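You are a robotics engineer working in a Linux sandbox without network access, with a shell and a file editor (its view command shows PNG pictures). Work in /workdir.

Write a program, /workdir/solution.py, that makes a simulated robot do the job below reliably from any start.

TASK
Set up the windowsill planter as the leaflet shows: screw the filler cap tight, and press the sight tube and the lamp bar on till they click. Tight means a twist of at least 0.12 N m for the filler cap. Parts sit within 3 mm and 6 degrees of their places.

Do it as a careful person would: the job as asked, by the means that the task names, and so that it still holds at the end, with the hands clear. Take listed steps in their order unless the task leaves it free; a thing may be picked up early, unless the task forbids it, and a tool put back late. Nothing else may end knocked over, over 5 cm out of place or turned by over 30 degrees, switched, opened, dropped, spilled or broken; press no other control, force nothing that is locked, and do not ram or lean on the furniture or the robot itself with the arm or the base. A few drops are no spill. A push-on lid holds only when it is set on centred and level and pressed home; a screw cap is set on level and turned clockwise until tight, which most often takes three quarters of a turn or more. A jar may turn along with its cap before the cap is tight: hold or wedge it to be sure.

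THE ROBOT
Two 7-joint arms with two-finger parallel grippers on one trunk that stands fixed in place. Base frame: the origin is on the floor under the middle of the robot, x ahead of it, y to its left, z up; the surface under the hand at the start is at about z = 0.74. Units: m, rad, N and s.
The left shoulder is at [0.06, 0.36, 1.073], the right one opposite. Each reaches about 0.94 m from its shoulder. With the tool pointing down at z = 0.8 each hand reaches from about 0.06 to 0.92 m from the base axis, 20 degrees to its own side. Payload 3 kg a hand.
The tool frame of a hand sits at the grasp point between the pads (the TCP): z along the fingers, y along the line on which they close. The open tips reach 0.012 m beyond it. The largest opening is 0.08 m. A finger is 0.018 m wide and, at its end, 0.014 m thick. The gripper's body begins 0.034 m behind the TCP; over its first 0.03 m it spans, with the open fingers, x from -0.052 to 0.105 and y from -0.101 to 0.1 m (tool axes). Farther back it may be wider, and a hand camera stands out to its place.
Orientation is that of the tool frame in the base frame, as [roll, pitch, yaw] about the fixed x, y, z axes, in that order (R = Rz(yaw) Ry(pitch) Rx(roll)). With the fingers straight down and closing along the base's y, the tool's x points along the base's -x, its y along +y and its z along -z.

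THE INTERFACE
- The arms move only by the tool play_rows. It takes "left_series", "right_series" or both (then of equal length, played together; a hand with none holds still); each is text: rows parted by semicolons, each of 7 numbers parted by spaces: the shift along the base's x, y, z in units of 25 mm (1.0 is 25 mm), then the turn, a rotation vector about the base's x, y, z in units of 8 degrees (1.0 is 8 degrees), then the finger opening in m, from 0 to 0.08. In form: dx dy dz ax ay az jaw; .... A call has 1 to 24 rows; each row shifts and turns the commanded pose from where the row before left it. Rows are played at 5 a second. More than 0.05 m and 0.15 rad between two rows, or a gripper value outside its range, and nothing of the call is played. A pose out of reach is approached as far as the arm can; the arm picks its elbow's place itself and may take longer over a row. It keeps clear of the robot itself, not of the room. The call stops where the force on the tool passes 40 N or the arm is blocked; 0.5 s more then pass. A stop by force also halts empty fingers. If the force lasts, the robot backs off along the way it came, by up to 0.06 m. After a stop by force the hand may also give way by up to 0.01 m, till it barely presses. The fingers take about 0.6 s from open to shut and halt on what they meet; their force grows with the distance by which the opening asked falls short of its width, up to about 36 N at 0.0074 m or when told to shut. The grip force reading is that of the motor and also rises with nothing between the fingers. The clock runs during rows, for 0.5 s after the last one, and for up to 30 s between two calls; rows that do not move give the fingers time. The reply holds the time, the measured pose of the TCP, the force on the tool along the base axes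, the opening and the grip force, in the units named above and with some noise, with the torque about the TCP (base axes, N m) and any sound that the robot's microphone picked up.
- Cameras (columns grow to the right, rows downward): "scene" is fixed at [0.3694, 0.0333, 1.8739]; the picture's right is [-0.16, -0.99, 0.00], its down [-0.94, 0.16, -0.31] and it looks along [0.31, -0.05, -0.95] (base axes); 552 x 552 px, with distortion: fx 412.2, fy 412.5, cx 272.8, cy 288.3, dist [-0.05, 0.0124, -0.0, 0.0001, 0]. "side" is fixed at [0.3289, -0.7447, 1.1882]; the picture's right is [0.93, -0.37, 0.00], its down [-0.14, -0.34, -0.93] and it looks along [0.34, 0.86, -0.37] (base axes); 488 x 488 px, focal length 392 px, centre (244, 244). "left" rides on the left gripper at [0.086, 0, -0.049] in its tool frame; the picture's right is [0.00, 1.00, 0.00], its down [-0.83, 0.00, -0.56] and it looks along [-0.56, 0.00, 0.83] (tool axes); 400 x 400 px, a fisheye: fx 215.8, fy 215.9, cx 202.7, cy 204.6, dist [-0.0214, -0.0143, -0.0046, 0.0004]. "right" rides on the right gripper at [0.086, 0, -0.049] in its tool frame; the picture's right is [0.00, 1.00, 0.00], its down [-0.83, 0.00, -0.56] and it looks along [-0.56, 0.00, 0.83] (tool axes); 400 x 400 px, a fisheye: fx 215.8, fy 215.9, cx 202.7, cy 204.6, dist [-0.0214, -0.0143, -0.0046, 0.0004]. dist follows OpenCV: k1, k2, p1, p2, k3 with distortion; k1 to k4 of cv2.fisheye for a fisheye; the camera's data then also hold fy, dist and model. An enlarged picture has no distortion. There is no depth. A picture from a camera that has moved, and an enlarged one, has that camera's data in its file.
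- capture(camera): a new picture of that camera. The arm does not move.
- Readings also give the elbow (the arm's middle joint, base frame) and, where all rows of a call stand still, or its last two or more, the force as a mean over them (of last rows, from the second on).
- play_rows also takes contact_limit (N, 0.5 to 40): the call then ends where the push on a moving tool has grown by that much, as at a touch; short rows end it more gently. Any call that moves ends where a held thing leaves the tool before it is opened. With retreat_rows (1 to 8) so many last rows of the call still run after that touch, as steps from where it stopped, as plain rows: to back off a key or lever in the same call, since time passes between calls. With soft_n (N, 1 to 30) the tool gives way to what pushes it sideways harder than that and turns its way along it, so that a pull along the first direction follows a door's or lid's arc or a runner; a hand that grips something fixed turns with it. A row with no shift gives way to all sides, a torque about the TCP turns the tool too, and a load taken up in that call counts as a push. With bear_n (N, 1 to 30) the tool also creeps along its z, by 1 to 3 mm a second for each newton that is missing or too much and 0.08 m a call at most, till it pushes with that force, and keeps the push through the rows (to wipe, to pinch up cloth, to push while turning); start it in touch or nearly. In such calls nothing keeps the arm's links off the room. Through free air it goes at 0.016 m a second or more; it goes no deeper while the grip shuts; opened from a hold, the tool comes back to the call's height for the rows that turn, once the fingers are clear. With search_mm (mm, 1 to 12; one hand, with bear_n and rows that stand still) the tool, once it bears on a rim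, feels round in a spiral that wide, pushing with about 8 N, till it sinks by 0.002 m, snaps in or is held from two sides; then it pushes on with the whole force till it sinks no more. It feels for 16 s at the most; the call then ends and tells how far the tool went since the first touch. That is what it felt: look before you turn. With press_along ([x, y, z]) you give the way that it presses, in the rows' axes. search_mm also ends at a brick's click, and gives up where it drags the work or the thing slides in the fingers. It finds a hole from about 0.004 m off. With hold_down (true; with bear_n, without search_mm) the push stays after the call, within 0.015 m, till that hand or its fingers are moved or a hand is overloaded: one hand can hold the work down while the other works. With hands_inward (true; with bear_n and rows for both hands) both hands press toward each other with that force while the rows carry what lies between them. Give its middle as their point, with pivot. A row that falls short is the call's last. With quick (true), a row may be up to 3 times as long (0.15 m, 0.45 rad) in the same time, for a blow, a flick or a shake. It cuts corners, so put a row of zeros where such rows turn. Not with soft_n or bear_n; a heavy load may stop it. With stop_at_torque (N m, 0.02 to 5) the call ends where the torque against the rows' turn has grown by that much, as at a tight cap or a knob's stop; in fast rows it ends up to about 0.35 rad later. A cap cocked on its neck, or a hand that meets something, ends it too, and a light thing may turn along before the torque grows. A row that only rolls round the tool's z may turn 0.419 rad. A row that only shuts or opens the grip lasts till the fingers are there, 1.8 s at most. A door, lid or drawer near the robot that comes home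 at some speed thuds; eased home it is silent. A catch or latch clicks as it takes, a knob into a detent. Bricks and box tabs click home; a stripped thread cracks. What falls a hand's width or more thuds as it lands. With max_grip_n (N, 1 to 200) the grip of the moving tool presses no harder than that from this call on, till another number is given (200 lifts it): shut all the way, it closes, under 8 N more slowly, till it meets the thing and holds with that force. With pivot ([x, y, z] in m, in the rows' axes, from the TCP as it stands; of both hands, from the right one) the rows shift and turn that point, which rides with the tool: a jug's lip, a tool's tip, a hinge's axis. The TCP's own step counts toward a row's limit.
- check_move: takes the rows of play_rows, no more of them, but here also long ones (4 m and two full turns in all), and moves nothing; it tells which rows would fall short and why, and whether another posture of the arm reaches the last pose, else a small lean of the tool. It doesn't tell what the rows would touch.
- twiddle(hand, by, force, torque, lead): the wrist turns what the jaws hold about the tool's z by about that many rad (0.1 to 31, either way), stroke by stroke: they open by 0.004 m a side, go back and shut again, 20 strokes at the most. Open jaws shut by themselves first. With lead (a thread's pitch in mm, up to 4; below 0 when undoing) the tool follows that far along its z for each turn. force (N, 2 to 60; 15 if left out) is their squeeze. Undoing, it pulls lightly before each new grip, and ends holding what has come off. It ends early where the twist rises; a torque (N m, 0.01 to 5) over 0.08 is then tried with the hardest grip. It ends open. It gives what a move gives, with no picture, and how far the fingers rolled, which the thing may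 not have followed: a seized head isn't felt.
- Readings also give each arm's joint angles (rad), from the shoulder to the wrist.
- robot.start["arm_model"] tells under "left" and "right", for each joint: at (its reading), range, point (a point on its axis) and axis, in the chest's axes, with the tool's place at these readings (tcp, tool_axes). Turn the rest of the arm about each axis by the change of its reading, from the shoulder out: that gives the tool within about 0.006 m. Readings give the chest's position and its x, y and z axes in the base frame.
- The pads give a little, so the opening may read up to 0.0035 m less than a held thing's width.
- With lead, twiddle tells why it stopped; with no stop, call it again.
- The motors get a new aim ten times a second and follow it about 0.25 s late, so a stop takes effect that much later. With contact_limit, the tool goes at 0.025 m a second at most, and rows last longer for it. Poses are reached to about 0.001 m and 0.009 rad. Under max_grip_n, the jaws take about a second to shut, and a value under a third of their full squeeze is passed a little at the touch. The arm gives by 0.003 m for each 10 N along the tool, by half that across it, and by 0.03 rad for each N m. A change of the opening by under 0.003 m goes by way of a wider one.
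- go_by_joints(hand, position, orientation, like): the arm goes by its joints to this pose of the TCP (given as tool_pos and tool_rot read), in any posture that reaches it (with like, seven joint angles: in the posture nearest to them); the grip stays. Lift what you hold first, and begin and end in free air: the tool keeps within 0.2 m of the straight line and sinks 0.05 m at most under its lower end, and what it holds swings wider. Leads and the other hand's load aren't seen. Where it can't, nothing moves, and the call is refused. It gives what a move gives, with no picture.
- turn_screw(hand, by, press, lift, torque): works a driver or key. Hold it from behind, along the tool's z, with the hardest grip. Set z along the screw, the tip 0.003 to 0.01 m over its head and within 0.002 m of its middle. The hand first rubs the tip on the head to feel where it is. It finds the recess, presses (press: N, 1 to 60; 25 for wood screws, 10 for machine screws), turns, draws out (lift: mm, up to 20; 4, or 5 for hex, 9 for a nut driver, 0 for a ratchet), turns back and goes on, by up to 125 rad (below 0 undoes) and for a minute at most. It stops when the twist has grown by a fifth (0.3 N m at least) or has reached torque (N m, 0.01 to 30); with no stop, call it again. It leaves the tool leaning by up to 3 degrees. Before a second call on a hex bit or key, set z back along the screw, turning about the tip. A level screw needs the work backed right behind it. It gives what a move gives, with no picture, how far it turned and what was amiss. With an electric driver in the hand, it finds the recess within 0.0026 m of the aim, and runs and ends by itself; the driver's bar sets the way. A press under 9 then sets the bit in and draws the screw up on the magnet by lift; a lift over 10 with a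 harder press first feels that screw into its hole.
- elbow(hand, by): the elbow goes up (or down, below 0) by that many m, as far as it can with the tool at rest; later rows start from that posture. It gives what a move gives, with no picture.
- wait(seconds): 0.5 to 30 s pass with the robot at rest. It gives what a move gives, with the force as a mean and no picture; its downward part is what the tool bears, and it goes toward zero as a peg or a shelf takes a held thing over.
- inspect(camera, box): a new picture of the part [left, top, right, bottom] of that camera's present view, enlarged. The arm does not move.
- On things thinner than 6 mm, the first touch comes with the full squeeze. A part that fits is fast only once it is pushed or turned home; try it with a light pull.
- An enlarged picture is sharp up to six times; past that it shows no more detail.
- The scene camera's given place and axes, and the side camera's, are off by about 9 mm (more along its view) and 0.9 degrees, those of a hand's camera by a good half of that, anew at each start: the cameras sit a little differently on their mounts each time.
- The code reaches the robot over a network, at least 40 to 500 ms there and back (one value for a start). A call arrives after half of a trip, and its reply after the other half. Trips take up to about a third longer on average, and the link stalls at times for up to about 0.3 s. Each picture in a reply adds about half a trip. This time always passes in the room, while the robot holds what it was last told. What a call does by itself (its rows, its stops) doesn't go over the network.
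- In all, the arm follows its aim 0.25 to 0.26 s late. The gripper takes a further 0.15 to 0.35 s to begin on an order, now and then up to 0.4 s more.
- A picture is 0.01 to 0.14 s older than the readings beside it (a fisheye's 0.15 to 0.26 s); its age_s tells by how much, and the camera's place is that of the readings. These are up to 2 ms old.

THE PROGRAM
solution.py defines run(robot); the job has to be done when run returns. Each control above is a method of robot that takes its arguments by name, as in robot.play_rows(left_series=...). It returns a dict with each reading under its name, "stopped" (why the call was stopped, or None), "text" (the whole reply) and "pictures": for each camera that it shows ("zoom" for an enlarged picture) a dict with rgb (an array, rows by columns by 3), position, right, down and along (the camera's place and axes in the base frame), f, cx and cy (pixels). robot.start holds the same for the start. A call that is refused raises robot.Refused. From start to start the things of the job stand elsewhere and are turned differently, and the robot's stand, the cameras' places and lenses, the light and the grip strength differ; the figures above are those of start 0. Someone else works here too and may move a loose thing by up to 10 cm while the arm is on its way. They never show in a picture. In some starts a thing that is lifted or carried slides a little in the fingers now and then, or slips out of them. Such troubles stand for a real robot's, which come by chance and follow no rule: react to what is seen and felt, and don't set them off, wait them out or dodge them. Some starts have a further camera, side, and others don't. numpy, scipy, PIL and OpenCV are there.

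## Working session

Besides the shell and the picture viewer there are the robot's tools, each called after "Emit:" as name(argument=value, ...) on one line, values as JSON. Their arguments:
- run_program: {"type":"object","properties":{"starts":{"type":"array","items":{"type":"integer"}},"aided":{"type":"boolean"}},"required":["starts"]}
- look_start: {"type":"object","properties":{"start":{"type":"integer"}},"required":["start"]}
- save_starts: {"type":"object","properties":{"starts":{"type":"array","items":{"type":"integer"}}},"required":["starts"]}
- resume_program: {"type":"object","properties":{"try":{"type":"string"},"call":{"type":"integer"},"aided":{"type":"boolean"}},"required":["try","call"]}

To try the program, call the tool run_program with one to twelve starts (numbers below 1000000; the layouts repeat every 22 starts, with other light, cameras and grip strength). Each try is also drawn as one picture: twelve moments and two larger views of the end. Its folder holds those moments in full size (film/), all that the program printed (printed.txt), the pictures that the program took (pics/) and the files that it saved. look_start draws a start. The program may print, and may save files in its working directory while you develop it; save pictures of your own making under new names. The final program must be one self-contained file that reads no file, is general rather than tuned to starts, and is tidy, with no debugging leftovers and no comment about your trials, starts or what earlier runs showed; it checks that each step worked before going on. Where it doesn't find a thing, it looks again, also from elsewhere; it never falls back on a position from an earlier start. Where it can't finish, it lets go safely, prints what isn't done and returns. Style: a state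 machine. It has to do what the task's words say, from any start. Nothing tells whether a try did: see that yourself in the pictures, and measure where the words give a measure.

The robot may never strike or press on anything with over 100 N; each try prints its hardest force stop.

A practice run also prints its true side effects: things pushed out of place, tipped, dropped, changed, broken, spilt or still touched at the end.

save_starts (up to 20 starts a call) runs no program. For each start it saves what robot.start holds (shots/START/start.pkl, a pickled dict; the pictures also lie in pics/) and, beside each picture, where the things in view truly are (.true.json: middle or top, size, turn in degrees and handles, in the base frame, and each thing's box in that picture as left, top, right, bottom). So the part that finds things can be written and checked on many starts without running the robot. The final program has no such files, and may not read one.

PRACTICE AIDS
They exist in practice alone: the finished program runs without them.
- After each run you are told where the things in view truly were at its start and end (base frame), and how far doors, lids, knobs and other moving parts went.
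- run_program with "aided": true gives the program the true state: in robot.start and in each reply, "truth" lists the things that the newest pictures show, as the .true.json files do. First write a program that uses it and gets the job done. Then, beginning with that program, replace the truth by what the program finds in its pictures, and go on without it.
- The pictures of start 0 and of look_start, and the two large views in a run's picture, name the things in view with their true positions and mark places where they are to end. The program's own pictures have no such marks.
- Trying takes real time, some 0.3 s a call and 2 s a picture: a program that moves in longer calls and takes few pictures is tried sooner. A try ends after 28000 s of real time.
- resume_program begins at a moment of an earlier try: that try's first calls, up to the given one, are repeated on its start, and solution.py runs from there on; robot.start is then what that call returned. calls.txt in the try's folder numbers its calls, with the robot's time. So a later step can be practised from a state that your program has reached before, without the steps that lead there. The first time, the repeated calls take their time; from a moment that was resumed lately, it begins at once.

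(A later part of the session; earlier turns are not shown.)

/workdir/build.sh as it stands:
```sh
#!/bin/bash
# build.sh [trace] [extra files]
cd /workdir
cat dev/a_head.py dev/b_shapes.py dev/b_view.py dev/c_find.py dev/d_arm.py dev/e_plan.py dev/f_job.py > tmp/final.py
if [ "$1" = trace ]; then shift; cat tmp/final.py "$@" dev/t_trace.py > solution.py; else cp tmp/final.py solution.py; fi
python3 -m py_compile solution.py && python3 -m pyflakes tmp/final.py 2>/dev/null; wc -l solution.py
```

Emit:
run_program(starts=[1,4,8,12,13,14,19,21], aided=true)

```text
start 1: the program ran to its end; ended at 561 s after 291 calls; force stops 0; side effects: none; picture: runs/030_start1/film.png
truly, at the start (base frame, m): planter tank middle [0.664, 0.136, 0.77], turned -92.0 degrees; level float middle [0.482, 0.288, 0.78], turned 41.0 degrees; planter deck middle [0.667, 0.513, 0.756], turned 0.0 degrees; net pot middle [0.679, 0.349, 0.765], turned -6.0 degrees; seedling middle [0.515, -0.008, 0.774], turned 87.0 degrees; seedling dome middle [0.362, -0.034, 0.772], turned -158.0 degrees; net pot middle [0.77, 0.391, 0.765], turned 67.0 degrees; seedling middle [0.634, -0.138, 0.778], turned 125.0 degrees; seedling dome middle [0.793, -0.014, 0.772], turned 35.0 degrees; net pot middle [0.787, 0.191, 0.761], turned 119.0 degrees; seedling middle [0.812, -0.297, 0.778], turned -77.0 degrees; seedling dome middle [0.452, 0.002, 0.772], turned 91.0 degrees; lamp post middle [0.787, -0.22, 0.845], turned -90.0 degrees; sight tube middle [0.522, 0.081, 0.765], turned 10.0 degrees; filler cap middle [0.46, 0.166, 0.748], turned -110.0 degrees; lamp bar middle [0.662, -0.246, 0.753], turned 0.0 degrees
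truly, at the end (base frame, m): planter tank middle [0.664, 0.136, 0.77], turned -91.0 degrees; level float middle [0.482, 0.288, 0.78], turned 41.0 degrees; planter deck middle [0.652, 0.135, 0.807], turned -91.0 degrees; net pot middle [0.679, 0.349, 0.765], turned -6.0 degrees; seedling middle [0.515, -0.008, 0.774], turned 87.0 degrees; seedling dome middle [0.362, -0.034, 0.772], turned -158.0 degrees; net pot middle [0.644, 0.136, 0.794], turned 45.0 degrees; seedling middle [0.342, -0.226, 0.774], turned 177.0 degrees; seedling dome middle [0.645, 0.136, 0.837], turned 43.0 degrees; net pot middle [0.411, 0.398, 0.761], turned -86.0 degrees; seedling middle [0.812, -0.297, 0.778], turned -77.0 degrees; seedling dome middle [0.452, 0.002, 0.772], turned 91.0 degrees; lamp post middle [0.787, -0.22, 0.845], turned -90.0 degrees; sight tube middle [0.522, 0.081, 0.765], turned 10.0 degrees; filler cap middle [0.46, 0.166, 0.748], turned -110.0 degrees; lamp bar middle [0.662, -0.246, 0.753], turned 0.0 degrees
Setback: the pot has left the fingers
Setback: the seedling has left the fingers
Setback: a pose was out of reach
Setback: a pose was out of reach
Not done: seat the float, seat the cap, seat the tube, seat the pot, seat the pot, seat the seedling, seat the seedling, seat the dome, seat the dome, seat the post, seat the bar, tighten the cap

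start 4: the program ran to its end; ended at 633 s after 258 calls; force stops 0; side effects: none; picture: runs/030_start4/film.png
truly, at the start (base frame, m): planter tank middle [0.513, 0.139, 0.77], turned -48.0 degrees; level float middle [0.765, 0.421, 0.784], turned 112.0 degrees; planter deck middle [0.667, 0.513, 0.756], turned 0.0 degrees; net pot middle [0.557, 0.388, 0.765], turned -126.0 degrees; seedling middle [0.817, -0.178, 0.778], turned -143.0 degrees; seedling dome middle [0.437, -0.164, 0.772], turned -136.0 degrees; net pot middle [0.67, 0.41, 0.765], turned -90.0 degrees; seedling middle [0.535, -0.136, 0.778], turned 4.0 degrees; seedling dome middle [0.766, 0.128, 0.772], turned -84.0 degrees; net pot middle [0.761, 0.243, 0.761], turned 24.0 degrees; seedling middle [0.741, 0.06, 0.774], turned -70.0 degrees; seedling dome middle [0.643, -0.127, 0.776], turned -124.0 degrees; lamp post middle [0.787, -0.22, 0.845], turned -90.0 degrees; sight tube middle [0.627, 0.357, 0.769], turned -90.0 degrees; filler cap middle [0.803, 0.359, 0.752], turned -20.0 degrees; lamp bar middle [0.662, -0.246, 0.753], turned 0.0 degrees
truly, at the end (base frame, m): planter tank middle [0.513, 0.139, 0.77], turned -47.0 degrees; level float middle [0.765, 0.421, 0.784], turned 112.0 degrees; planter deck middle [0.504, 0.13, 0.807], turned -47.0 degrees; net pot middle [0.557, 0.388, 0.765], turned -127.0 degrees; seedling middle [0.817, -0.178, 0.778], turned -143.0 degrees; seedling dome middle [0.437, -0.164, 0.772], turned -136.0 degrees; net pot middle [0.67, 0.41, 0.765], turned -90.0 degrees; seedling middle [0.535, -0.136, 0.778], turned 4.0 degrees; seedling dome middle [0.498, 0.126, 0.837], turned 105.0 degrees; net pot middle [0.498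, 0.126, 0.794], turned -130.0 degrees; seedling middle [0.498, 0.125, 0.81], turned -174.0 degrees; seedling dome middle [0.643, -0.127, 0.776], turned -124.0 degrees; lamp post middle [0.787, -0.22, 0.845], turned -90.0 degrees; sight tube middle [0.627, 0.357, 0.769], turned -90.0 degrees; filler cap middle [0.803, 0.359, 0.752], turned -20.0 degrees; lamp bar middle [0.662, -0.246, 0.753], turned 0.0 degrees
Setback: the pot has left the fingers
Setback: the seedling has left the fingers
Setback: the dome has left the fingers
Not done: seat the float, seat the cap, seat the tube, seat the pot, seat the pot, seat the seedling, seat the seedling, seat the dome, seat the dome, seat the post, seat the bar, tighten the cap

start 8: the program ran to its end; ended at 572 s after 282 calls; force stops 0; side effects: none; picture: runs/030_start8/film.png
truly, at the start (base frame, m): planter tank middle [0.657, 0.135, 0.77], turned -90.0 degrees; level float middle [0.673, 0.437, 0.784], turned 13.0 degrees; planter deck middle [0.656, 0.533, 0.756], turned 1.0 degrees; net pot middle [0.787, 0.271, 0.761], turned -172.0 degrees; seedling middle [0.419, -0.01, 0.774], turned -33.0 degrees; seedling dome middle [0.796, 0.047, 0.772], turned 87.0 degrees; net pot middle [0.489, 0.15, 0.761], turned 116.0 degrees; seedling middle [0.534, 0.017, 0.774], turned -164.0 degrees; seedling dome middle [0.392, -0.152, 0.772], turned -157.0 degrees; net pot middle [0.59, 0.384, 0.765], turned 13.0 degrees; seedling middle [0.849, -0.196, 0.774], turned 48.0 degrees; seedling dome middle [0.795, -0.099, 0.776], turned 167.0 degrees; lamp post middle [0.787, -0.22, 0.845], turned -90.0 degrees; sight tube middle [0.804, 0.117, 0.765], turned -67.0 degrees; filler cap middle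 [0.474, 0.295, 0.748], turned -15.0 degrees; lamp bar middle [0.662, -0.246, 0.753], turned 0.0 degrees
truly, at the end (base frame, m): planter tank middle [0.657, 0.135, 0.77], turned -90.0 degrees; level float middle [0.673, 0.437, 0.784], turned 13.0 degrees; planter deck middle [0.644, 0.135, 0.807], turned -90.0 degrees; net pot middle [0.787, 0.271, 0.761], turned -172.0 degrees; seedling middle [0.41, 0.05, 0.774], turned 104.0 degrees; seedling dome middle [0.746, 0.082, 0.772], turned 87.0 degrees; net pot middle [0.637, 0.135, 0.794], turned -25.0 degrees; seedling middle [0.637, 0.134, 0.81], turned -154.0 degrees; seedling dome middle [0.392, -0.152, 0.772], turned -157.0 degrees; net pot middle [0.59, 0.384, 0.765], turned 13.0 degrees; seedling middle [0.849, -0.196, 0.774], turned 48.0 degrees; seedling dome middle [0.637, 0.135, 0.837], turned -104.0 degrees; lamp post middle [0.787, -0.22, 0.845], turned -90.0 degrees; sight tube middle [0.804, 0.117, 0.765], turned -67.0 degrees; filler cap middle [0.474, 0.295, 0.748], turned -15.0 degrees; lamp bar middle [0.662, -0.246, 0.753], turned 0.0 degrees
Setback: the pot has left the fingers
Setback: the seedling has left the fingers
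Setback: the dome is not between the pads
Setback: the dome has left the fingers
Not done: seat the float, seat the cap, seat the tube, seat the pot, seat the pot, seat the seedling, seat the seedling, seat the dome, seat the dome, seat the post, seat the bar, tighten the cap

start 12: the program ran to its end; ended at 601 s after 263 calls; force stops 0; side effects: none; picture: runs/030_start12/film.png
truly, at the start (base frame, m): planter tank middle [0.707, -0.015, 0.77], turned -90.0 degrees; level float middle [0.569, 0.024, 0.78], turned 116.0 degrees; planter deck middle [0.717, 0.363, 0.756], turned 0.0 degrees; net pot middle [0.507, 0.037, 0.761], turned 79.0 degrees; seedling middle [0.489, -0.289, 0.774], turned 51.0 degrees; seedling dome middle [0.571, -0.164, 0.772], turned 21.0 degrees; net pot middle [0.841, 0.081, 0.761], turned 131.0 degrees; seedling middle [0.444, -0.366, 0.774], turned 163.0 degrees; seedling dome middle [0.543, -0.067, 0.772], turned -143.0 degrees; net pot middle [0.693, 0.245, 0.765], turned 164.0 degrees; seedling middle [0.656, -0.313, 0.778], turned -177.0 degrees; seedling dome middle [0.829, -0.144, 0.772], turned 77.0 degrees; lamp post middle [0.837, -0.37, 0.845], turned -90.0 degrees; sight tube middle [0.6, 0.131, 0.765], turned -40.0 degrees; filler cap middle [0.479, 0.194, 0.748], turned -58.0 degrees; lamp bar middle [0.712, -0.396, 0.753], turned 0.0 degrees
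truly, at the end (base frame, m): planter tank middle [0.707, -0.015, 0.77], turned -90.0 degrees; level float middle [0.569, 0.024, 0.78], turned 116.0 degrees; planter deck middle [0.693, -0.016, 0.807], turned -90.0 degrees; net pot middle [0.507, 0.037, 0.761], turned 79.0 degrees; seedling middle [0.409, -0.05, 0.774], turned -12.0 degrees; seedling dome middle [0.571, -0.164, 0.772], turned 21.0 degrees; net pot middle [0.685, -0.017, 0.794], turned -24.0 degrees; seedling middle [0.685, -0.017, 0.81], turned -169.0 degrees; seedling dome middle [0.685, -0.018, 0.837], turned -44.0 degrees; net pot middle [0.693, 0.245, 0.765], turned 164.0 degrees; seedling middle [0.656, -0.313, 0.778], turned -177.0 degrees; seedling dome middle [0.829, -0.144, 0.772], turned 77.0 degrees; lamp post middle [0.837, -0.37, 0.845], turned -90.0 degrees; sight tube middle [0.6, 0.131, 0.765], turned -40.0 degrees; filler cap middle [0.479, 0.194, 0.748], turned -58.0 degrees; lamp bar middle [0.712, -0.396, 0.753], turned 0.0 degrees
Setback: the pot has left the fingers
Setback: the seedling has left the fingers
Setback: the dome has left the fingers
Setback: the dome has left the fingers
Not done: seat the float, seat the cap, seat the tube, seat the pot, seat the pot, seat the seedling, seat the seedling, seat the dome, seat the dome, seat the post, seat the bar, tighten the cap

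start 13: the program ran to its end; ended at 612 s after 301 calls; force stops 0; side effects: none; picture: runs/030_start13/film.png
truly, at the start (base frame, m): planter tank middle [0.657, 0.035, 0.77], turned -90.0 degrees; level float middle [0.52, 0.075, 0.78], turned -25.0 degrees; planter deck middle [0.667, 0.413, 0.756], turned 0.0 degrees; net pot middle [0.485, 0.169, 0.761], turned 63.0 degrees; seedling middle [0.524, -0.224, 0.778], turned -157.0 degrees; seedling dome middle [0.429, -0.235, 0.772], turned 102.0 degrees; net pot middle [0.557, 0.276, 0.765], turned -24.0 degrees; seedling middle [0.669, -0.178, 0.778], turned 34.0 degrees; seedling dome middle [0.527, -0.096, 0.772], turned -128.0 degrees; net pot middle [0.737, 0.308, 0.765], turned -99.0 degrees; seedling middle [0.588, -0.194, 0.778], turned 121.0 degrees; seedling dome middle [0.785, -0.196, 0.776], turned -159.0 degrees; lamp post middle [0.787, -0.32, 0.845], turned -90.0 degrees; sight tube middle [0.775, 0.031, 0.765], turned 179.0 degrees; filler cap middle [0.798, 0.116, 0.748], turned -36.0 degrees; lamp bar middle [0.662, -0.346, 0.753], turned 0.0 degrees
truly, at the end (base frame, m): planter tank middle [0.659, 0.035, 0.77], turned -90.0 degrees; level float middle [0.52, 0.075, 0.78], turned -25.0 degrees; planter deck middle [0.648, 0.036, 0.807], turned -90.0 degrees; net pot middle [0.41, 0.25, 0.761], turned -153.0 degrees; seedling middle [0.524, -0.224, 0.778], turned -157.0 degrees; seedling dome middle [0.638, 0.036, 0.837], turned 174.0 degrees; net pot middle [0.639, 0.036, 0.794], turned -34.0 degrees; seedling middle [0.639, 0.036, 0.81], turned 34.0 degrees; seedling dome middle [0.527, -0.096, 0.772], turned -128.0 degrees; net pot middle [0.737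, 0.308, 0.765], turned -99.0 degrees; seedling middle [0.411, 0.0, 0.774], turned 86.0 degrees; seedling dome middle [0.785, -0.196, 0.776], turned -159.0 degrees; lamp post middle [0.787, -0.32, 0.845], turned -90.0 degrees; sight tube middle [0.775, 0.031, 0.765], turned 179.0 degrees; filler cap middle [0.798, 0.116, 0.748], turned -36.0 degrees; lamp bar middle [0.662, -0.346, 0.753], turned 0.0 degrees
Setback: the pot has left the fingers
Setback: the seedling has left the fingers
Setback: the dome has left the fingers
Setback: stopped in row 8 (right hand): the force on the tool changed by as much as was asked; the commanded pose now lies on the row's line, as far along as the tool got
Not done: seat the float, seat the cap, seat the tube, seat the pot, seat the pot, seat the seedling, seat the seedling, seat the dome, seat the dome, seat the post, seat the bar, tighten the cap

start 14: the program ran to its end; ended at 636 s after 281 calls; force stops 0; side effects: none; picture: runs/030_start14/film.png
truly, at the start (base frame, m): planter tank middle [0.757, 0.035, 0.77], turned -90.0 degrees; level float middle [0.565, -0.003, 0.78], turned -108.0 degrees; planter deck middle [0.758, 0.421, 0.756], turned 0.0 degrees; net pot middle [0.638, 0.032, 0.761], turned 86.0 degrees; seedling middle [0.639, -0.031, 0.774], turned -116.0 degrees; seedling dome middle [0.884, -0.025, 0.772], turned -111.0 degrees; net pot middle [0.568, 0.18, 0.761], turned -63.0 degrees; seedling middle [0.582, -0.094, 0.774], turned 54.0 degrees; seedling dome middle [0.502, -0.173, 0.772], turned 165.0 degrees; net pot middle [0.687, 0.266, 0.765], turned -27.0 degrees; seedling middle [0.645, -0.105, 0.774], turned 24.0 degrees; seedling dome middle [0.768, -0.226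, 0.776], turned -117.0 degrees; lamp post middle [0.887, -0.32, 0.845], turned -90.0 degrees; sight tube middle [0.482, 0.203, 0.765], turned -147.0 degrees; filler cap middle [0.863, 0.179, 0.748], turned 86.0 degrees; lamp bar middle [0.762, -0.346, 0.753], turned 0.0 degrees
truly, at the end (base frame, m): planter tank middle [0.757, 0.034, 0.77], turned -90.0 degrees; level float middle [0.565, -0.003, 0.78], turned -108.0 degrees; planter deck middle [0.744, 0.033, 0.807], turned -90.0 degrees; net pot middle [0.735, 0.033, 0.794], turned 97.0 degrees; seedling middle [0.734, 0.032, 0.81], turned -126.0 degrees; seedling dome middle [0.884, -0.025, 0.772], turned -111.0 degrees; net pot middle [0.512, 0.348, 0.761], turned 125.0 degrees; seedling middle [0.458, -0.051, 0.774], turned 83.0 degrees; seedling dome middle [0.735, 0.032, 0.837], turned 38.0 degrees; net pot middle [0.687, 0.266, 0.765], turned -27.0 degrees; seedling middle [0.645, -0.105, 0.774], turned 24.0 degrees; seedling dome middle [0.768, -0.226, 0.776], turned -117.0 degrees; lamp post middle [0.887, -0.32, 0.845], turned -90.0 degrees; sight tube middle [0.482, 0.203, 0.765], turned -147.0 degrees; filler cap middle [0.863, 0.179, 0.748], turned 86.0 degrees; lamp bar middle [0.762, -0.346, 0.753], turned 0.0 degrees
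Setback: the pot has left the fingers
Setback: the seedling has left the fingers
Setback: the dome has left the fingers
Not done: seat the float, seat the cap, seat the tube, seat the pot, seat the pot, seat the seedling, seat the seedling, seat the dome, seat the dome, seat the post, seat the bar, tighten the cap

start 19: the program ran to its end; ended at 721 s after 314 calls; force stops 0; side effects: none; picture: runs/030_start19/film.png
truly, at the start (base frame, m): planter tank middle [0.657, 0.185, 0.77], turned -90.0 degrees; level float middle [0.527, 0.229, 0.78], turned 17.0 degrees; planter deck middle [0.667, 0.563, 0.756], turned 0.0 degrees; net pot middle [0.373, 0.395, 0.761], turned 137.0 degrees; seedling middle [0.393, -0.076, 0.774], turned 97.0 degrees; seedling dome middle [0.487, 0.121, 0.772], turned 130.0 degrees; net pot middle [0.777, 0.287, 0.761], turned -83.0 degrees; seedling middle [0.415, 0.0, 0.774], turned 151.0 degrees; seedling dome middle [0.639, -0.061, 0.776], turned -164.0 degrees; net pot middle [0.782, 0.454, 0.765], turned -145.0 degrees; seedling middle [0.544, 0.039, 0.774], turned 145.0 degrees; seedling dome middle [0.887, -0.112, 0.772], turned -73.0 degrees; lamp post middle [0.787, -0.17, 0.845], turned -90.0 degrees; sight tube middle [0.585, 0.425, 0.769], turned -154.0 degrees; filler cap middle [0.468, 0.297, 0.748], turned 146.0 degrees; lamp bar middle [0.662, -0.196, 0.753], turned 0.0 degrees
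truly, at the end (base frame, m): planter tank middle [0.657, 0.185, 0.77], turned -90.0 degrees; level float middle [0.527, 0.229, 0.78], turned 17.0 degrees; planter deck middle [0.645, 0.185, 0.807], turned -90.0 degrees; net pot middle [0.411, 0.549, 0.761], turned -30.0 degrees; seedling middle [0.393, -0.076, 0.774], turned 97.0 degrees; seedling dome middle [0.637, 0.183, 0.837], turned -100.0 degrees; net pot middle [0.637, 0.185, 0.794], turned -84.0 degrees; seedling middle [0.637, 0.184, 0.81], turned 171.0 degrees; seedling dome middle [0.639, -0.061, 0.776], turned -164.0 degrees; net pot middle [0.782, 0.454, 0.765], turned -145.0 degrees; seedling middle [0.41, -0.202, 0.774], turned 16.0 degrees; seedling dome middle [0.887, -0.112, 0.772], turned -73.0 degrees; lamp post middle [0.787, -0.17, 0.845], turned -90.0 degrees; sight tube middle [0.585, 0.425, 0.769], turned -154.0 degrees; filler cap middle [0.468, 0.297, 0.748], turned 146.0 degrees; lamp bar middle [0.662, -0.196, 0.753], turned 0.0 degrees
Setback: the pot has left the fingers
Setback: the seedling has left the fingers
Setback: a pose was out of reach
Setback: the dome has left the fingers
Not done: seat the float, seat the cap, seat the tube, seat the pot, seat the pot, seat the seedling, seat the seedling, seat the dome, seat the dome, seat the post, seat the bar, tighten the cap

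start 21: the program ran to its end; ended at 664 s after 320 calls; force stops 0; side effects: none; picture: runs/030_start21/film.png
truly, at the start (base frame, m): planter tank middle [0.641, -0.025, 0.77], turned -3.0 degrees; level float middle [0.508, 0.096, 0.78], turned 179.0 degrees; planter deck middle [0.652, 0.463, 0.756], turned -3.0 degrees; net pot middle [0.641, 0.107, 0.761], turned 92.0 degrees; seedling middle [0.52, -0.308, 0.778], turned 96.0 degrees; seedling dome middle [0.546, -0.199, 0.776], turned 136.0 degrees; net pot middle [0.669, 0.336, 0.765], turned 35.0 degrees; seedling middle [0.451, -0.032, 0.774], turned 105.0 degrees; seedling dome middle [0.403, -0.188, 0.772], turned 169.0 degrees; net pot middle [0.461, 0.214, 0.761], turned 160.0 degrees; seedling middle [0.66, -0.141, 0.774], turned -176.0 degrees; seedling dome middle [0.885, -0.285, 0.772], turned -148.0 degrees; lamp post middle [0.787, -0.32, 0.845], turned -90.0 degrees; sight tube middle [0.721, 0.102, 0.765], turned -171.0 degrees; filler cap middle [0.586, 0.208, 0.748], turned 170.0 degrees; lamp bar middle [0.662, -0.346, 0.753], turned 0.0 degrees
truly, at the end (base frame, m): planter tank middle [0.641, -0.025, 0.77], turned -3.0 degrees; level float middle [0.508, 0.096, 0.78], turned 179.0 degrees; planter deck middle [0.64, -0.037, 0.807], turned -3.0 degrees; net pot middle [0.411, 0.351, 0.761], turned -81.0 degrees; seedling middle [0.642, -0.046, 0.81], turned 153.0 degrees; seedling dome middle [0.546, -0.199, 0.776], turned 136.0 degrees; net pot middle [0.641, -0.045, 0.794], turned -39.0 degrees; seedling middle [0.411, -0.3, 0.774], turned -138.0 degrees; seedling dome middle [0.641, -0.045, 0.837], turned -89.0 degrees; net pot middle [0.461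, 0.214, 0.761], turned 160.0 degrees; seedling middle [0.66, -0.141, 0.774], turned -176.0 degrees; seedling dome middle [0.885, -0.285, 0.772], turned -148.0 degrees; lamp post middle [0.787, -0.32, 0.845], turned -90.0 degrees; sight tube middle [0.721, 0.102, 0.765], turned -171.0 degrees; filler cap middle [0.586, 0.208, 0.748], turned 170.0 degrees; lamp bar middle [0.662, -0.346, 0.753], turned 0.0 degrees
Setback: the pot has left the fingers
Setback: the seedling has left the fingers
Setback: the dome has left the fingers
Setback: stopped in row 6 (right hand): the force on the tool changed by as much as was asked; the commanded pose now lies on the row's line, as far along as the tool got
Not done: seat the float, seat the cap, seat the tube, seat the pot, seat the pot, seat the seedling, seat the seedling, seat the dome, seat the dome, seat the post, seat the bar, tighten the cap
```

```bash
cd /workdir; ./build.sh; for d in runs/030_*; do echo "== $d"; grep -h "DROPPED\|examined [dsp][eo][met]\|ASIDE\|EXC\|GIVEN\|WATCHDOG\|NO DROP\|REACH\|passed its\|lean [-]*0\.[3-9]\|lean [-]*1\.\|^search" $d/log.txt | sed 's/(\[[^)]*, 0)[, ]*//g; s/the force on the tool changed.*got"/CONTACT/' | cut -c1-140 | awk '{k=substr($0,1,16)} k!=p||$1!="plan"{print} {p=k}' | head -24; done
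```

```text
1956 solution.py
== runs/030_start1
search t=102 #42 cpu 20 deck
DROPPED pot at [360. 450.] [([0.362, 0.461, 0.761], 79)]
   examined pot #145 kept [362.9 461.5 759.7] sup 0.99 err [ 0.9  0.5 -1.3] tilt 79.7/79
  plan pot left worth 2.58 at 0.345,0.450 h -2.53 lean -0.38 -> h 0.35 open 60 ASIDE 0.41,0.40
DROPPED seedling at [ 410. -150.] [([0.433, -0.135, 0.755], 87), ]
   examined seedling #213 kept [ 424.8 -141.5  753.4] sup 0.99 err [ 0.2 -0.1 -1.5] tilt 89.6/87
  plan seedling left worth 2.94 at 0.406,-0.156 h 0.66 lean -0.01 -> h -1.56 open 44 ASIDE 0.36,-0.23
     #248   REACH F [ 1.   0.9 -0.7] z0.8849
  EXC Trouble('a pose was out of reach') ['set_aside:1805', 'travel:1543', 'move:897']
     #249   REACH F [-0.1  0.5 -0.7] z0.8862
     #253   REACH F [-0.1 -0.3  0.7] z0.9047
  EXC Trouble('a pose was out of reach') ['survey:1577', 'park:1537', 'move:897']
GIVEN UP seedling
     #254   REACH F [-0.2  0.  -0.8] z0.9041
   examined seedling #267 kept [ 343.5 -224.9  759.3] sup 0.95 err [ 1.5  1.1 -4.1] tilt 0.0/0
NO DROP dome
== runs/030_start12
  plan pot left worth 2.65 at 0.843,0.077 h -3.49 lean 0.33 -> h -2.79 open 60 
DROPPED pot at [510. 500.] [([0.521, 0.484, 0.761], 79), ]
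   examined pot #95 kept [521.2 484.3 760.5] sup 1.00 err [ 0.2  0.3 -0.5] tilt 79.9/79
  plan pot left worth 2.29 at 0.511,0.503 h -1.09 lean 0.74 -> h 0.15 open 60 
DROPPED seedling at [360.  -0.] [([0.373, 0.02, 0.755], 87), ]
   examined seedling #146 kept [367.4  11.5 753.6] sup 1.00 err [ 0.5  0.1 -1.1] tilt 88.7/87
  plan seedling right worth 2.23 at 0.354,-0.008 h 4.10 lean -0.40 -> h 1.40 open 44 ASIDE 0.41,-0.05
DROPPED dome at [ 410. -300.] [([0.418, -0.322, 0.768], 90), ]
   examined dome #216 kept [ 415.6 -296.7  764.7] sup 0.86 err [ 1.9 -0.1 -3.7] tilt 89.0/90
  plan dome right worth 2.31 at 0.425,-0.354 h 1.74 lean 0.75 -> h 1.89 open 28 
  EXC Trouble('the dome has left the fingers') ['pick:1704', 'feel_held:1553']
   examined dome #240 kept [ 423.1 -286.   765.1] sup 0.89 err [ 1.7 -0.4 -3.5] tilt 88.5/90
  plan dome right worth 2.31 at 0.433,-0.343 h 1.75 lean 0.74 -> h 1.89 open 28 
== runs/030_start13
DROPPED pot at [360. 300.] [([0.372, 0.309, 0.761], 79), ]
   examined pot #94 kept [371.7 309.4 760.3] sup 1.00 err [-0.3  0.4 -0.7] tilt 78.5/79
  plan pot left worth 2.58 at 0.351,0.309 h -3.06 lean -0.36 -> h -0.35 open 60 ASIDE 0.41,0.25
DROPPED seedling at [360. -50.] [([0.341, -0.068, 0.755], 87)]
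   examined seedling #165 kept [347.8 -59.4 754.7] sup 1.00 err [-0.2  0.7  0.6] tilt 85.3/87
  plan seedling right worth 3.03 at 0.363,-0.042 h 3.99 lean -0.08 -> h 1.56 open 44 ASIDE 0.36,0.03
DROPPED dome at [ 360. -300.] [([0.343, -0.286, 0.768], 90), ]
   examined dome #253 kept [ 371.1 -292.   761.4] sup 0.84 err [ 3.1  0.5 -6.1] tilt 91.1/90
  plan dome right worth 2.17 at 0.315,-0.277 h 2.89 lean -0.44 -> h 2.08 open 28 
  EXC Trouble("stopped in row 8 (right hand): CONTACT) ['pick:1693', 'move:897']
   examined dome #274 kept [ 371.  -289.7  759.4] sup 0.91 err [ 3.   0.5 -6.2] tilt 93.1/90
  plan dome left worth 2.05 at 0.315,-0.276 h -3.37 lean -0.33 -> h 0.86 open 28 
== runs/030_start14
DROPPED pot at [460. 400.] [([0.469, 0.407, 0.761], 79), ]
   examined pot #95 kept [469.9 407.5 758.3] sup 1.00 err [ 0.9  0.5 -2.7] tilt 78.9/79
  plan pot left worth 2.61 at 0.458,0.390 h -2.13 lean -0.37 -> h 0.00 open 60 ASIDE 0.51,0.35
DROPPED seedling at [410.  50.] [([0.392, 0.036, 0.755], 87), ]
   examined seedling #162 kept [399.4  42.6 754.1] sup 1.00 err [-0.6 -0.3 -0.4] tilt 87.3/87
  plan seedling left worth 3.08 at 0.417,0.058 h 0.70 lean 0.05 -> h -1.56 open 44 ASIDE 0.36,-0.07
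DROPPED dome at [ 510. -250.] [([0.501, -0.271, 0.768], 90), ]
   examined dome #254 kept [ 519.9 -252.5  764.9] sup 0.82 err [ 0.9 -0.  -2.8] tilt 90.7/90
  plan dome left worth 2.48 at 0.479,-0.294 h 0.80 lean 0.78 -> h -1.91 open 28 
== runs/030_start19
DROPPED pot at [410. 600.] [([0.414, 0.61, 0.761], 79), ]
   examined pot #97 kept [415.  610.6 760.4] sup 1.00 err [ 1.   0.6 -0.6] tilt 79.2/79
  plan pot left worth 2.61 at 0.412,0.590 h -1.64 lean -0.37 -> h 0.52 open 60 ASIDE 0.41,0.55
DROPPED seedling at [360. 400.] [([0.372, 0.421, 0.755], 87)]
   examined seedling #164 kept [366.4 411.8 755.1] sup 1.00 err [ 0.3 -0.4  0.2] tilt 89.4/87
  plan seedling left worth 2.97 at 0.353,0.392 h -2.16 lean 0.01 -> h -4.70 open 44 ASIDE 0.36,-0.23
     #197   REACH F [ 0.3  0.4 -0.4] z0.8642
  EXC Trouble('a pose was out of reach') ['set_aside:1805', 'travel:1543', 'move:897']
   examined seedling #215 kept [ 362.2 -252.3  755.1] sup 1.00 err [-0.5  0.1  1.2] tilt 84.1/87
  plan seedling right worth 2.48 at 0.362,-0.229 h 1.56 lean -0.31 -> h 0.17 open 44 ASIDE 0.41,-0.20
DROPPED dome at [360. 100.] [([0.337, 0.105, 0.768], 90), ]
   examined dome #286 kept [362.8  99.5 766.4] sup 0.78 err [ 0.6 -0.2 -1.3] tilt 90.8/90
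  plan dome right worth 2.56 at 0.306,0.111 h -0.21 lean 0.78 -> h 1.91 open 28 
== runs/030_start21
DROPPED pot at [410. 450.] [([0.405, 0.461, 0.761], 79), ]
   examined pot #104 kept [405.9 460.6 759.4] sup 1.00 err [ 0.9 -0.4 -1.6] tilt 80.2/79
  plan pot left worth 2.62 at 0.403,0.440 h -1.70 lean -0.40 -> h 0.00 open 60 ASIDE 0.41,0.35
DROPPED seedling at [360.  50.] [([0.38, 0.037, 0.755], 87), ]
   examined seedling #169 kept [372.1  44.1 754.4] sup 1.00 err [ 0.2  0.3 -0.5] tilt 89.3/87
  plan seedling right worth 2.92 at 0.354,0.059 h -0.70 lean -0.01 -> h -1.59 open 44 ASIDE 0.36,-0.38
DROPPED dome at [ 360. -450.] [([0.338, -0.45, 0.768], 90), ]
   examined dome #273 kept [ 365.3 -452.8  761.5] sup 0.93 err [ 1.6 -0.8 -5.3] tilt 92.8/90
  plan dome right worth 2.31 at 0.308,-0.448 h 3.07 lean -0.32 -> h 1.87 open 28 
  EXC Trouble("stopped in row 6 (right hand): CONTACT) ['pick:1693', 'move:897']
   examined dome #295 kept [ 357.1 -479.4  764. ] sup 0.84 err [ 1.8  0.2 -3.6] tilt 90.7/90
  plan dome right worth 2.69 at 0.300,-0.469 h -0.18 lean 0.78 -> h 1.87 open 28 
== runs/030_start4
DROPPED pot at [360. 500.] [([0.363, 0.496, 0.761], 79)]
   examined pot #94 kept [363.1 496.4 758.9] sup 1.00 err [ 0.1  0.4 -2.1] tilt 79.8/79
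  plan pot left worth 2.69 at 0.355,0.516 h -1.22 lean -0.18 -> h -0.06 open 60 ASIDE 0.39,0.55
DROPPED seedling at [660. 250.] [([0.663, 0.225, 0.755], 87)]
   examined seedling #163 kept [662.5 234.7 753.2] sup 1.00 err [-1.3 -0.7  0. ] tilt 79.9/87
  plan seedling left worth 2.74 at 0.664,0.258 h -1.67 lean 0.14 -> h 1.57 open 44 ASIDE 0.36,0.43
DROPPED dome at [410. 550.] [([0.436, 0.535, 0.768], 90), ]
   examined dome #235 kept [422.5 556.8 768. ] sup 0.74 err [-0.6 -0.6 -0.6] tilt 88.6/90
  plan dome left worth 2.57 at 0.451,0.506 h -1.04 lean -0.40 -> h -0.48 open 28 
== runs/030_start8
DROPPED pot at [360. 450.] [([0.359, 0.439, 0.761], 79), ]
   examined pot #94 kept [359.8 440.1 759.8] sup 1.00 err [ 0.8  1.1 -1.2] tilt 79.4/79
  plan pot left worth 2.38 at 0.357,0.461 h -1.46 lean -0.19 -> h -0.06 open 60 ASIDE 0.39,0.50
DROPPED seedling at [410. 100.] [([0.433, 0.109, 0.755], 87), ]
   examined seedling #162 kept [422.9 106.1 755.4] sup 0.99 err [-0.3  1.2  0.8] tilt 87.5/87
  plan seedling left worth 2.26 at 0.401,0.097 h -2.75 lean -0.38 -> h -1.75 open 44 ASIDE 0.41,0.05
  EXC Trouble('the dome is not between the pads') ['pick:1698', 'feel_grip:1549']
   examined dome #225 kept [745.9  82.5 798.2] sup 0.90 err [-0.1  0.5  0.4] tilt 0.0/0
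DROPPED dome at [ 360. -300.] [([0.334, -0.304, 0.768], 90)]
   examined dome #257 kept [ 362.2 -298.4  762. ] sup 0.75 err [ 2.9  0.5 -6. ] tilt 89.9/90
  plan dome right worth 2.18 at 0.305,-0.310 h 0.20 lean 0.77 -> h 1.92 open 28 
```

```bash
cd /workdir; ls; ls dev; wc -l dev/*.py; cat build.sh; grep -n "def posture" -A60 dev/d_arm.py | head -120
```

```text
__pycache__
build.sh
build2.sh
dev
pics
runs
shots
solution.py
start0
tmp
a_head.py
b_shapes.py
b_view.py
base0.py
c_find.py
d_arm.py
e_plan.py
f_job.py
t_common.py
t_drop.py
t_drop2.py
t_lay.py
t_trace.py
vis0.py
   113 dev/a_head.py
   129 dev/b_shapes.py
   243 dev/b_view.py
    58 dev/base0.py
   244 dev/c_find.py
   213 dev/d_arm.py
   306 dev/e_plan.py
   708 dev/f_job.py
    41 dev/t_common.py
    59 dev/t_drop.py
    38 dev/t_drop2.py
    40 dev/t_lay.py
   107 dev/t_trace.py
    83 dev/vis0.py
  2382 total
#!/bin/bash
# build.sh [trace] [extra files]
cd /workdir
cat dev/a_head.py dev/b_shapes.py dev/b_view.py dev/c_find.py dev/d_arm.py dev/e_plan.py dev/f_job.py > tmp/final.py
if [ "$1" = trace ]; then shift; cat tmp/final.py "$@" dev/t_trace.py > solution.py; else cp tmp/final.py solution.py; fi
python3 -m py_compile solution.py && python3 -m pyflakes tmp/final.py 2>/dev/null; wc -l solution.py
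106:    def posture(self, poses):
107-        """Elbow-up posture for each pose: (room to the nearest limit, elbow, wrist).
108-
109-        The room is in metres of stretch; a radian of a joint counts as a tenth of a metre.
110-        """
111-        point = np.array([pose.p for pose in poses])
112-        axes = np.array([pose.frame.R for pose in poses])
113-        heading = np.array([pose.heading for pose in poses])
114-        along = axes[:, :, 2]
115-        flange = point - WRIST_BACK * along - self.shoulder
116-        aside = unit(np.cross(along, np.cross(UP, flange)))
117-        for _ in range(12):
118-            wrist = flange - WRIST_ASIDE * aside
119-            far = np.linalg.norm(wrist, axis=1)
120-            ahead = unit(wrist * (1, 1, 0))
121-            span = np.clip(far, 0.1, UPPER_ARM + FOREARM - 1e-4)
122-            rise = np.arcsin(wrist[:, 2] / far)
123-            upper = rise + np.arccos((UPPER_ARM**2 + span**2 - FOREARM**2) / (2 * UPPER_ARM * span))
124-            fore = rise - np.arccos((FOREARM**2 + span**2 - UPPER_ARM**2) / (2 * FOREARM * span)) - 0.212
125-            forearm = ahead * np.cos(fore)[:, None] + UP * np.sin(fore)[:, None]
126-            left = np.cross(UP, ahead)
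127-            hinge = np.cross(forearm, along) + 1e-3 * left
128-            hinge = unit(hinge * np.sign(np.sum(hinge * left, 1))[:, None])
129-            wanted = unit(np.cross(along, hinge))
130-            unsettled = np.linalg.norm(wanted - aside, axis=1)
131-            aside = unit(aside + wanted)
132-        roll = np.arccos(np.clip(np.sum(hinge * left, 1), -1, 1))
133-        bend = np.arctan2(np.sum(forearm * aside, 1), np.sum(forearm * along, 1))
134-        twist = np.arctan2(np.sum(axes[:, :, 1] * -aside, 1), np.sum(axes[:, :, 0] * -aside, 1))
135-        winding = heading - np.arctan2(ahead[:, 1], ahead[:, 0])
136-        twist = (winding + wrap(twist - winding)) * self.side
137-        angles = np.min([twist - self.limits[6, 0] - 0.15, self.limits[6, 1] - twist - 0.15,
138-                         self.limits[1, 1] - (np.pi / 2 - upper - 0.255) - 0.02, bend + 0.3,
139-                         1.3 - roll, 0.3 - 3 * unsettled], axis=0)
140-        other_hand = np.linalg.norm((point - self.home.p * (1, -1, 1))[:, :2], axis=1) - 0.27
141-        room = np.min([UPPER_ARM + FOREARM - far, far - 0.21, 0.1 * angles, other_hand], axis=0)
142-        elbow = UPPER_ARM * (ahead * np.cos(upper)[:, None] + UP * np.sin(upper)[:, None])
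143-        return room, elbow + self.shoulder, wrist + self.shoulder
144-
145-    def play(self, poses, **options):
146-        """Plays a row for each pose. Gives False where the arm stopped or fell short."""
147-        for first in range(0, len(poses), 24):
148-            path = [self.aim] + poses[first:first + 24]
149-            rows = ";".join(row_between(a, b, self.jaw) for a, b in zip(path, path[1:]))
150-            self.reply = self.robot.play_rows(**{self.name + "_series": rows}, **options)
151-            self.heard += str(self.reply.get("heard", ""))
152-            self.aim = path[-1]
153-            if self.reply["stopped"] or "out of reach" in self.reply["text"]:
154-                self.aim = self.pose
155-                return False
156-        return True
157-
158-    def go(self, *goals, speed=0.2, swing=0.7, rest=0, **options):
159-        """Straight through the goals at that speed, then so many rows at rest."""
160-        poses = [self.aim]
161-        for goal in goals:
162-            poses += poses[-1].steps_to(goal, speed / 5, swing / 5)
163-        return self.play(poses[1:] + poses[-1:] * rest, **options)
164-
165-    def move(self, *goals, **options):
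166-        """The same, on a way that has to be free."""
```

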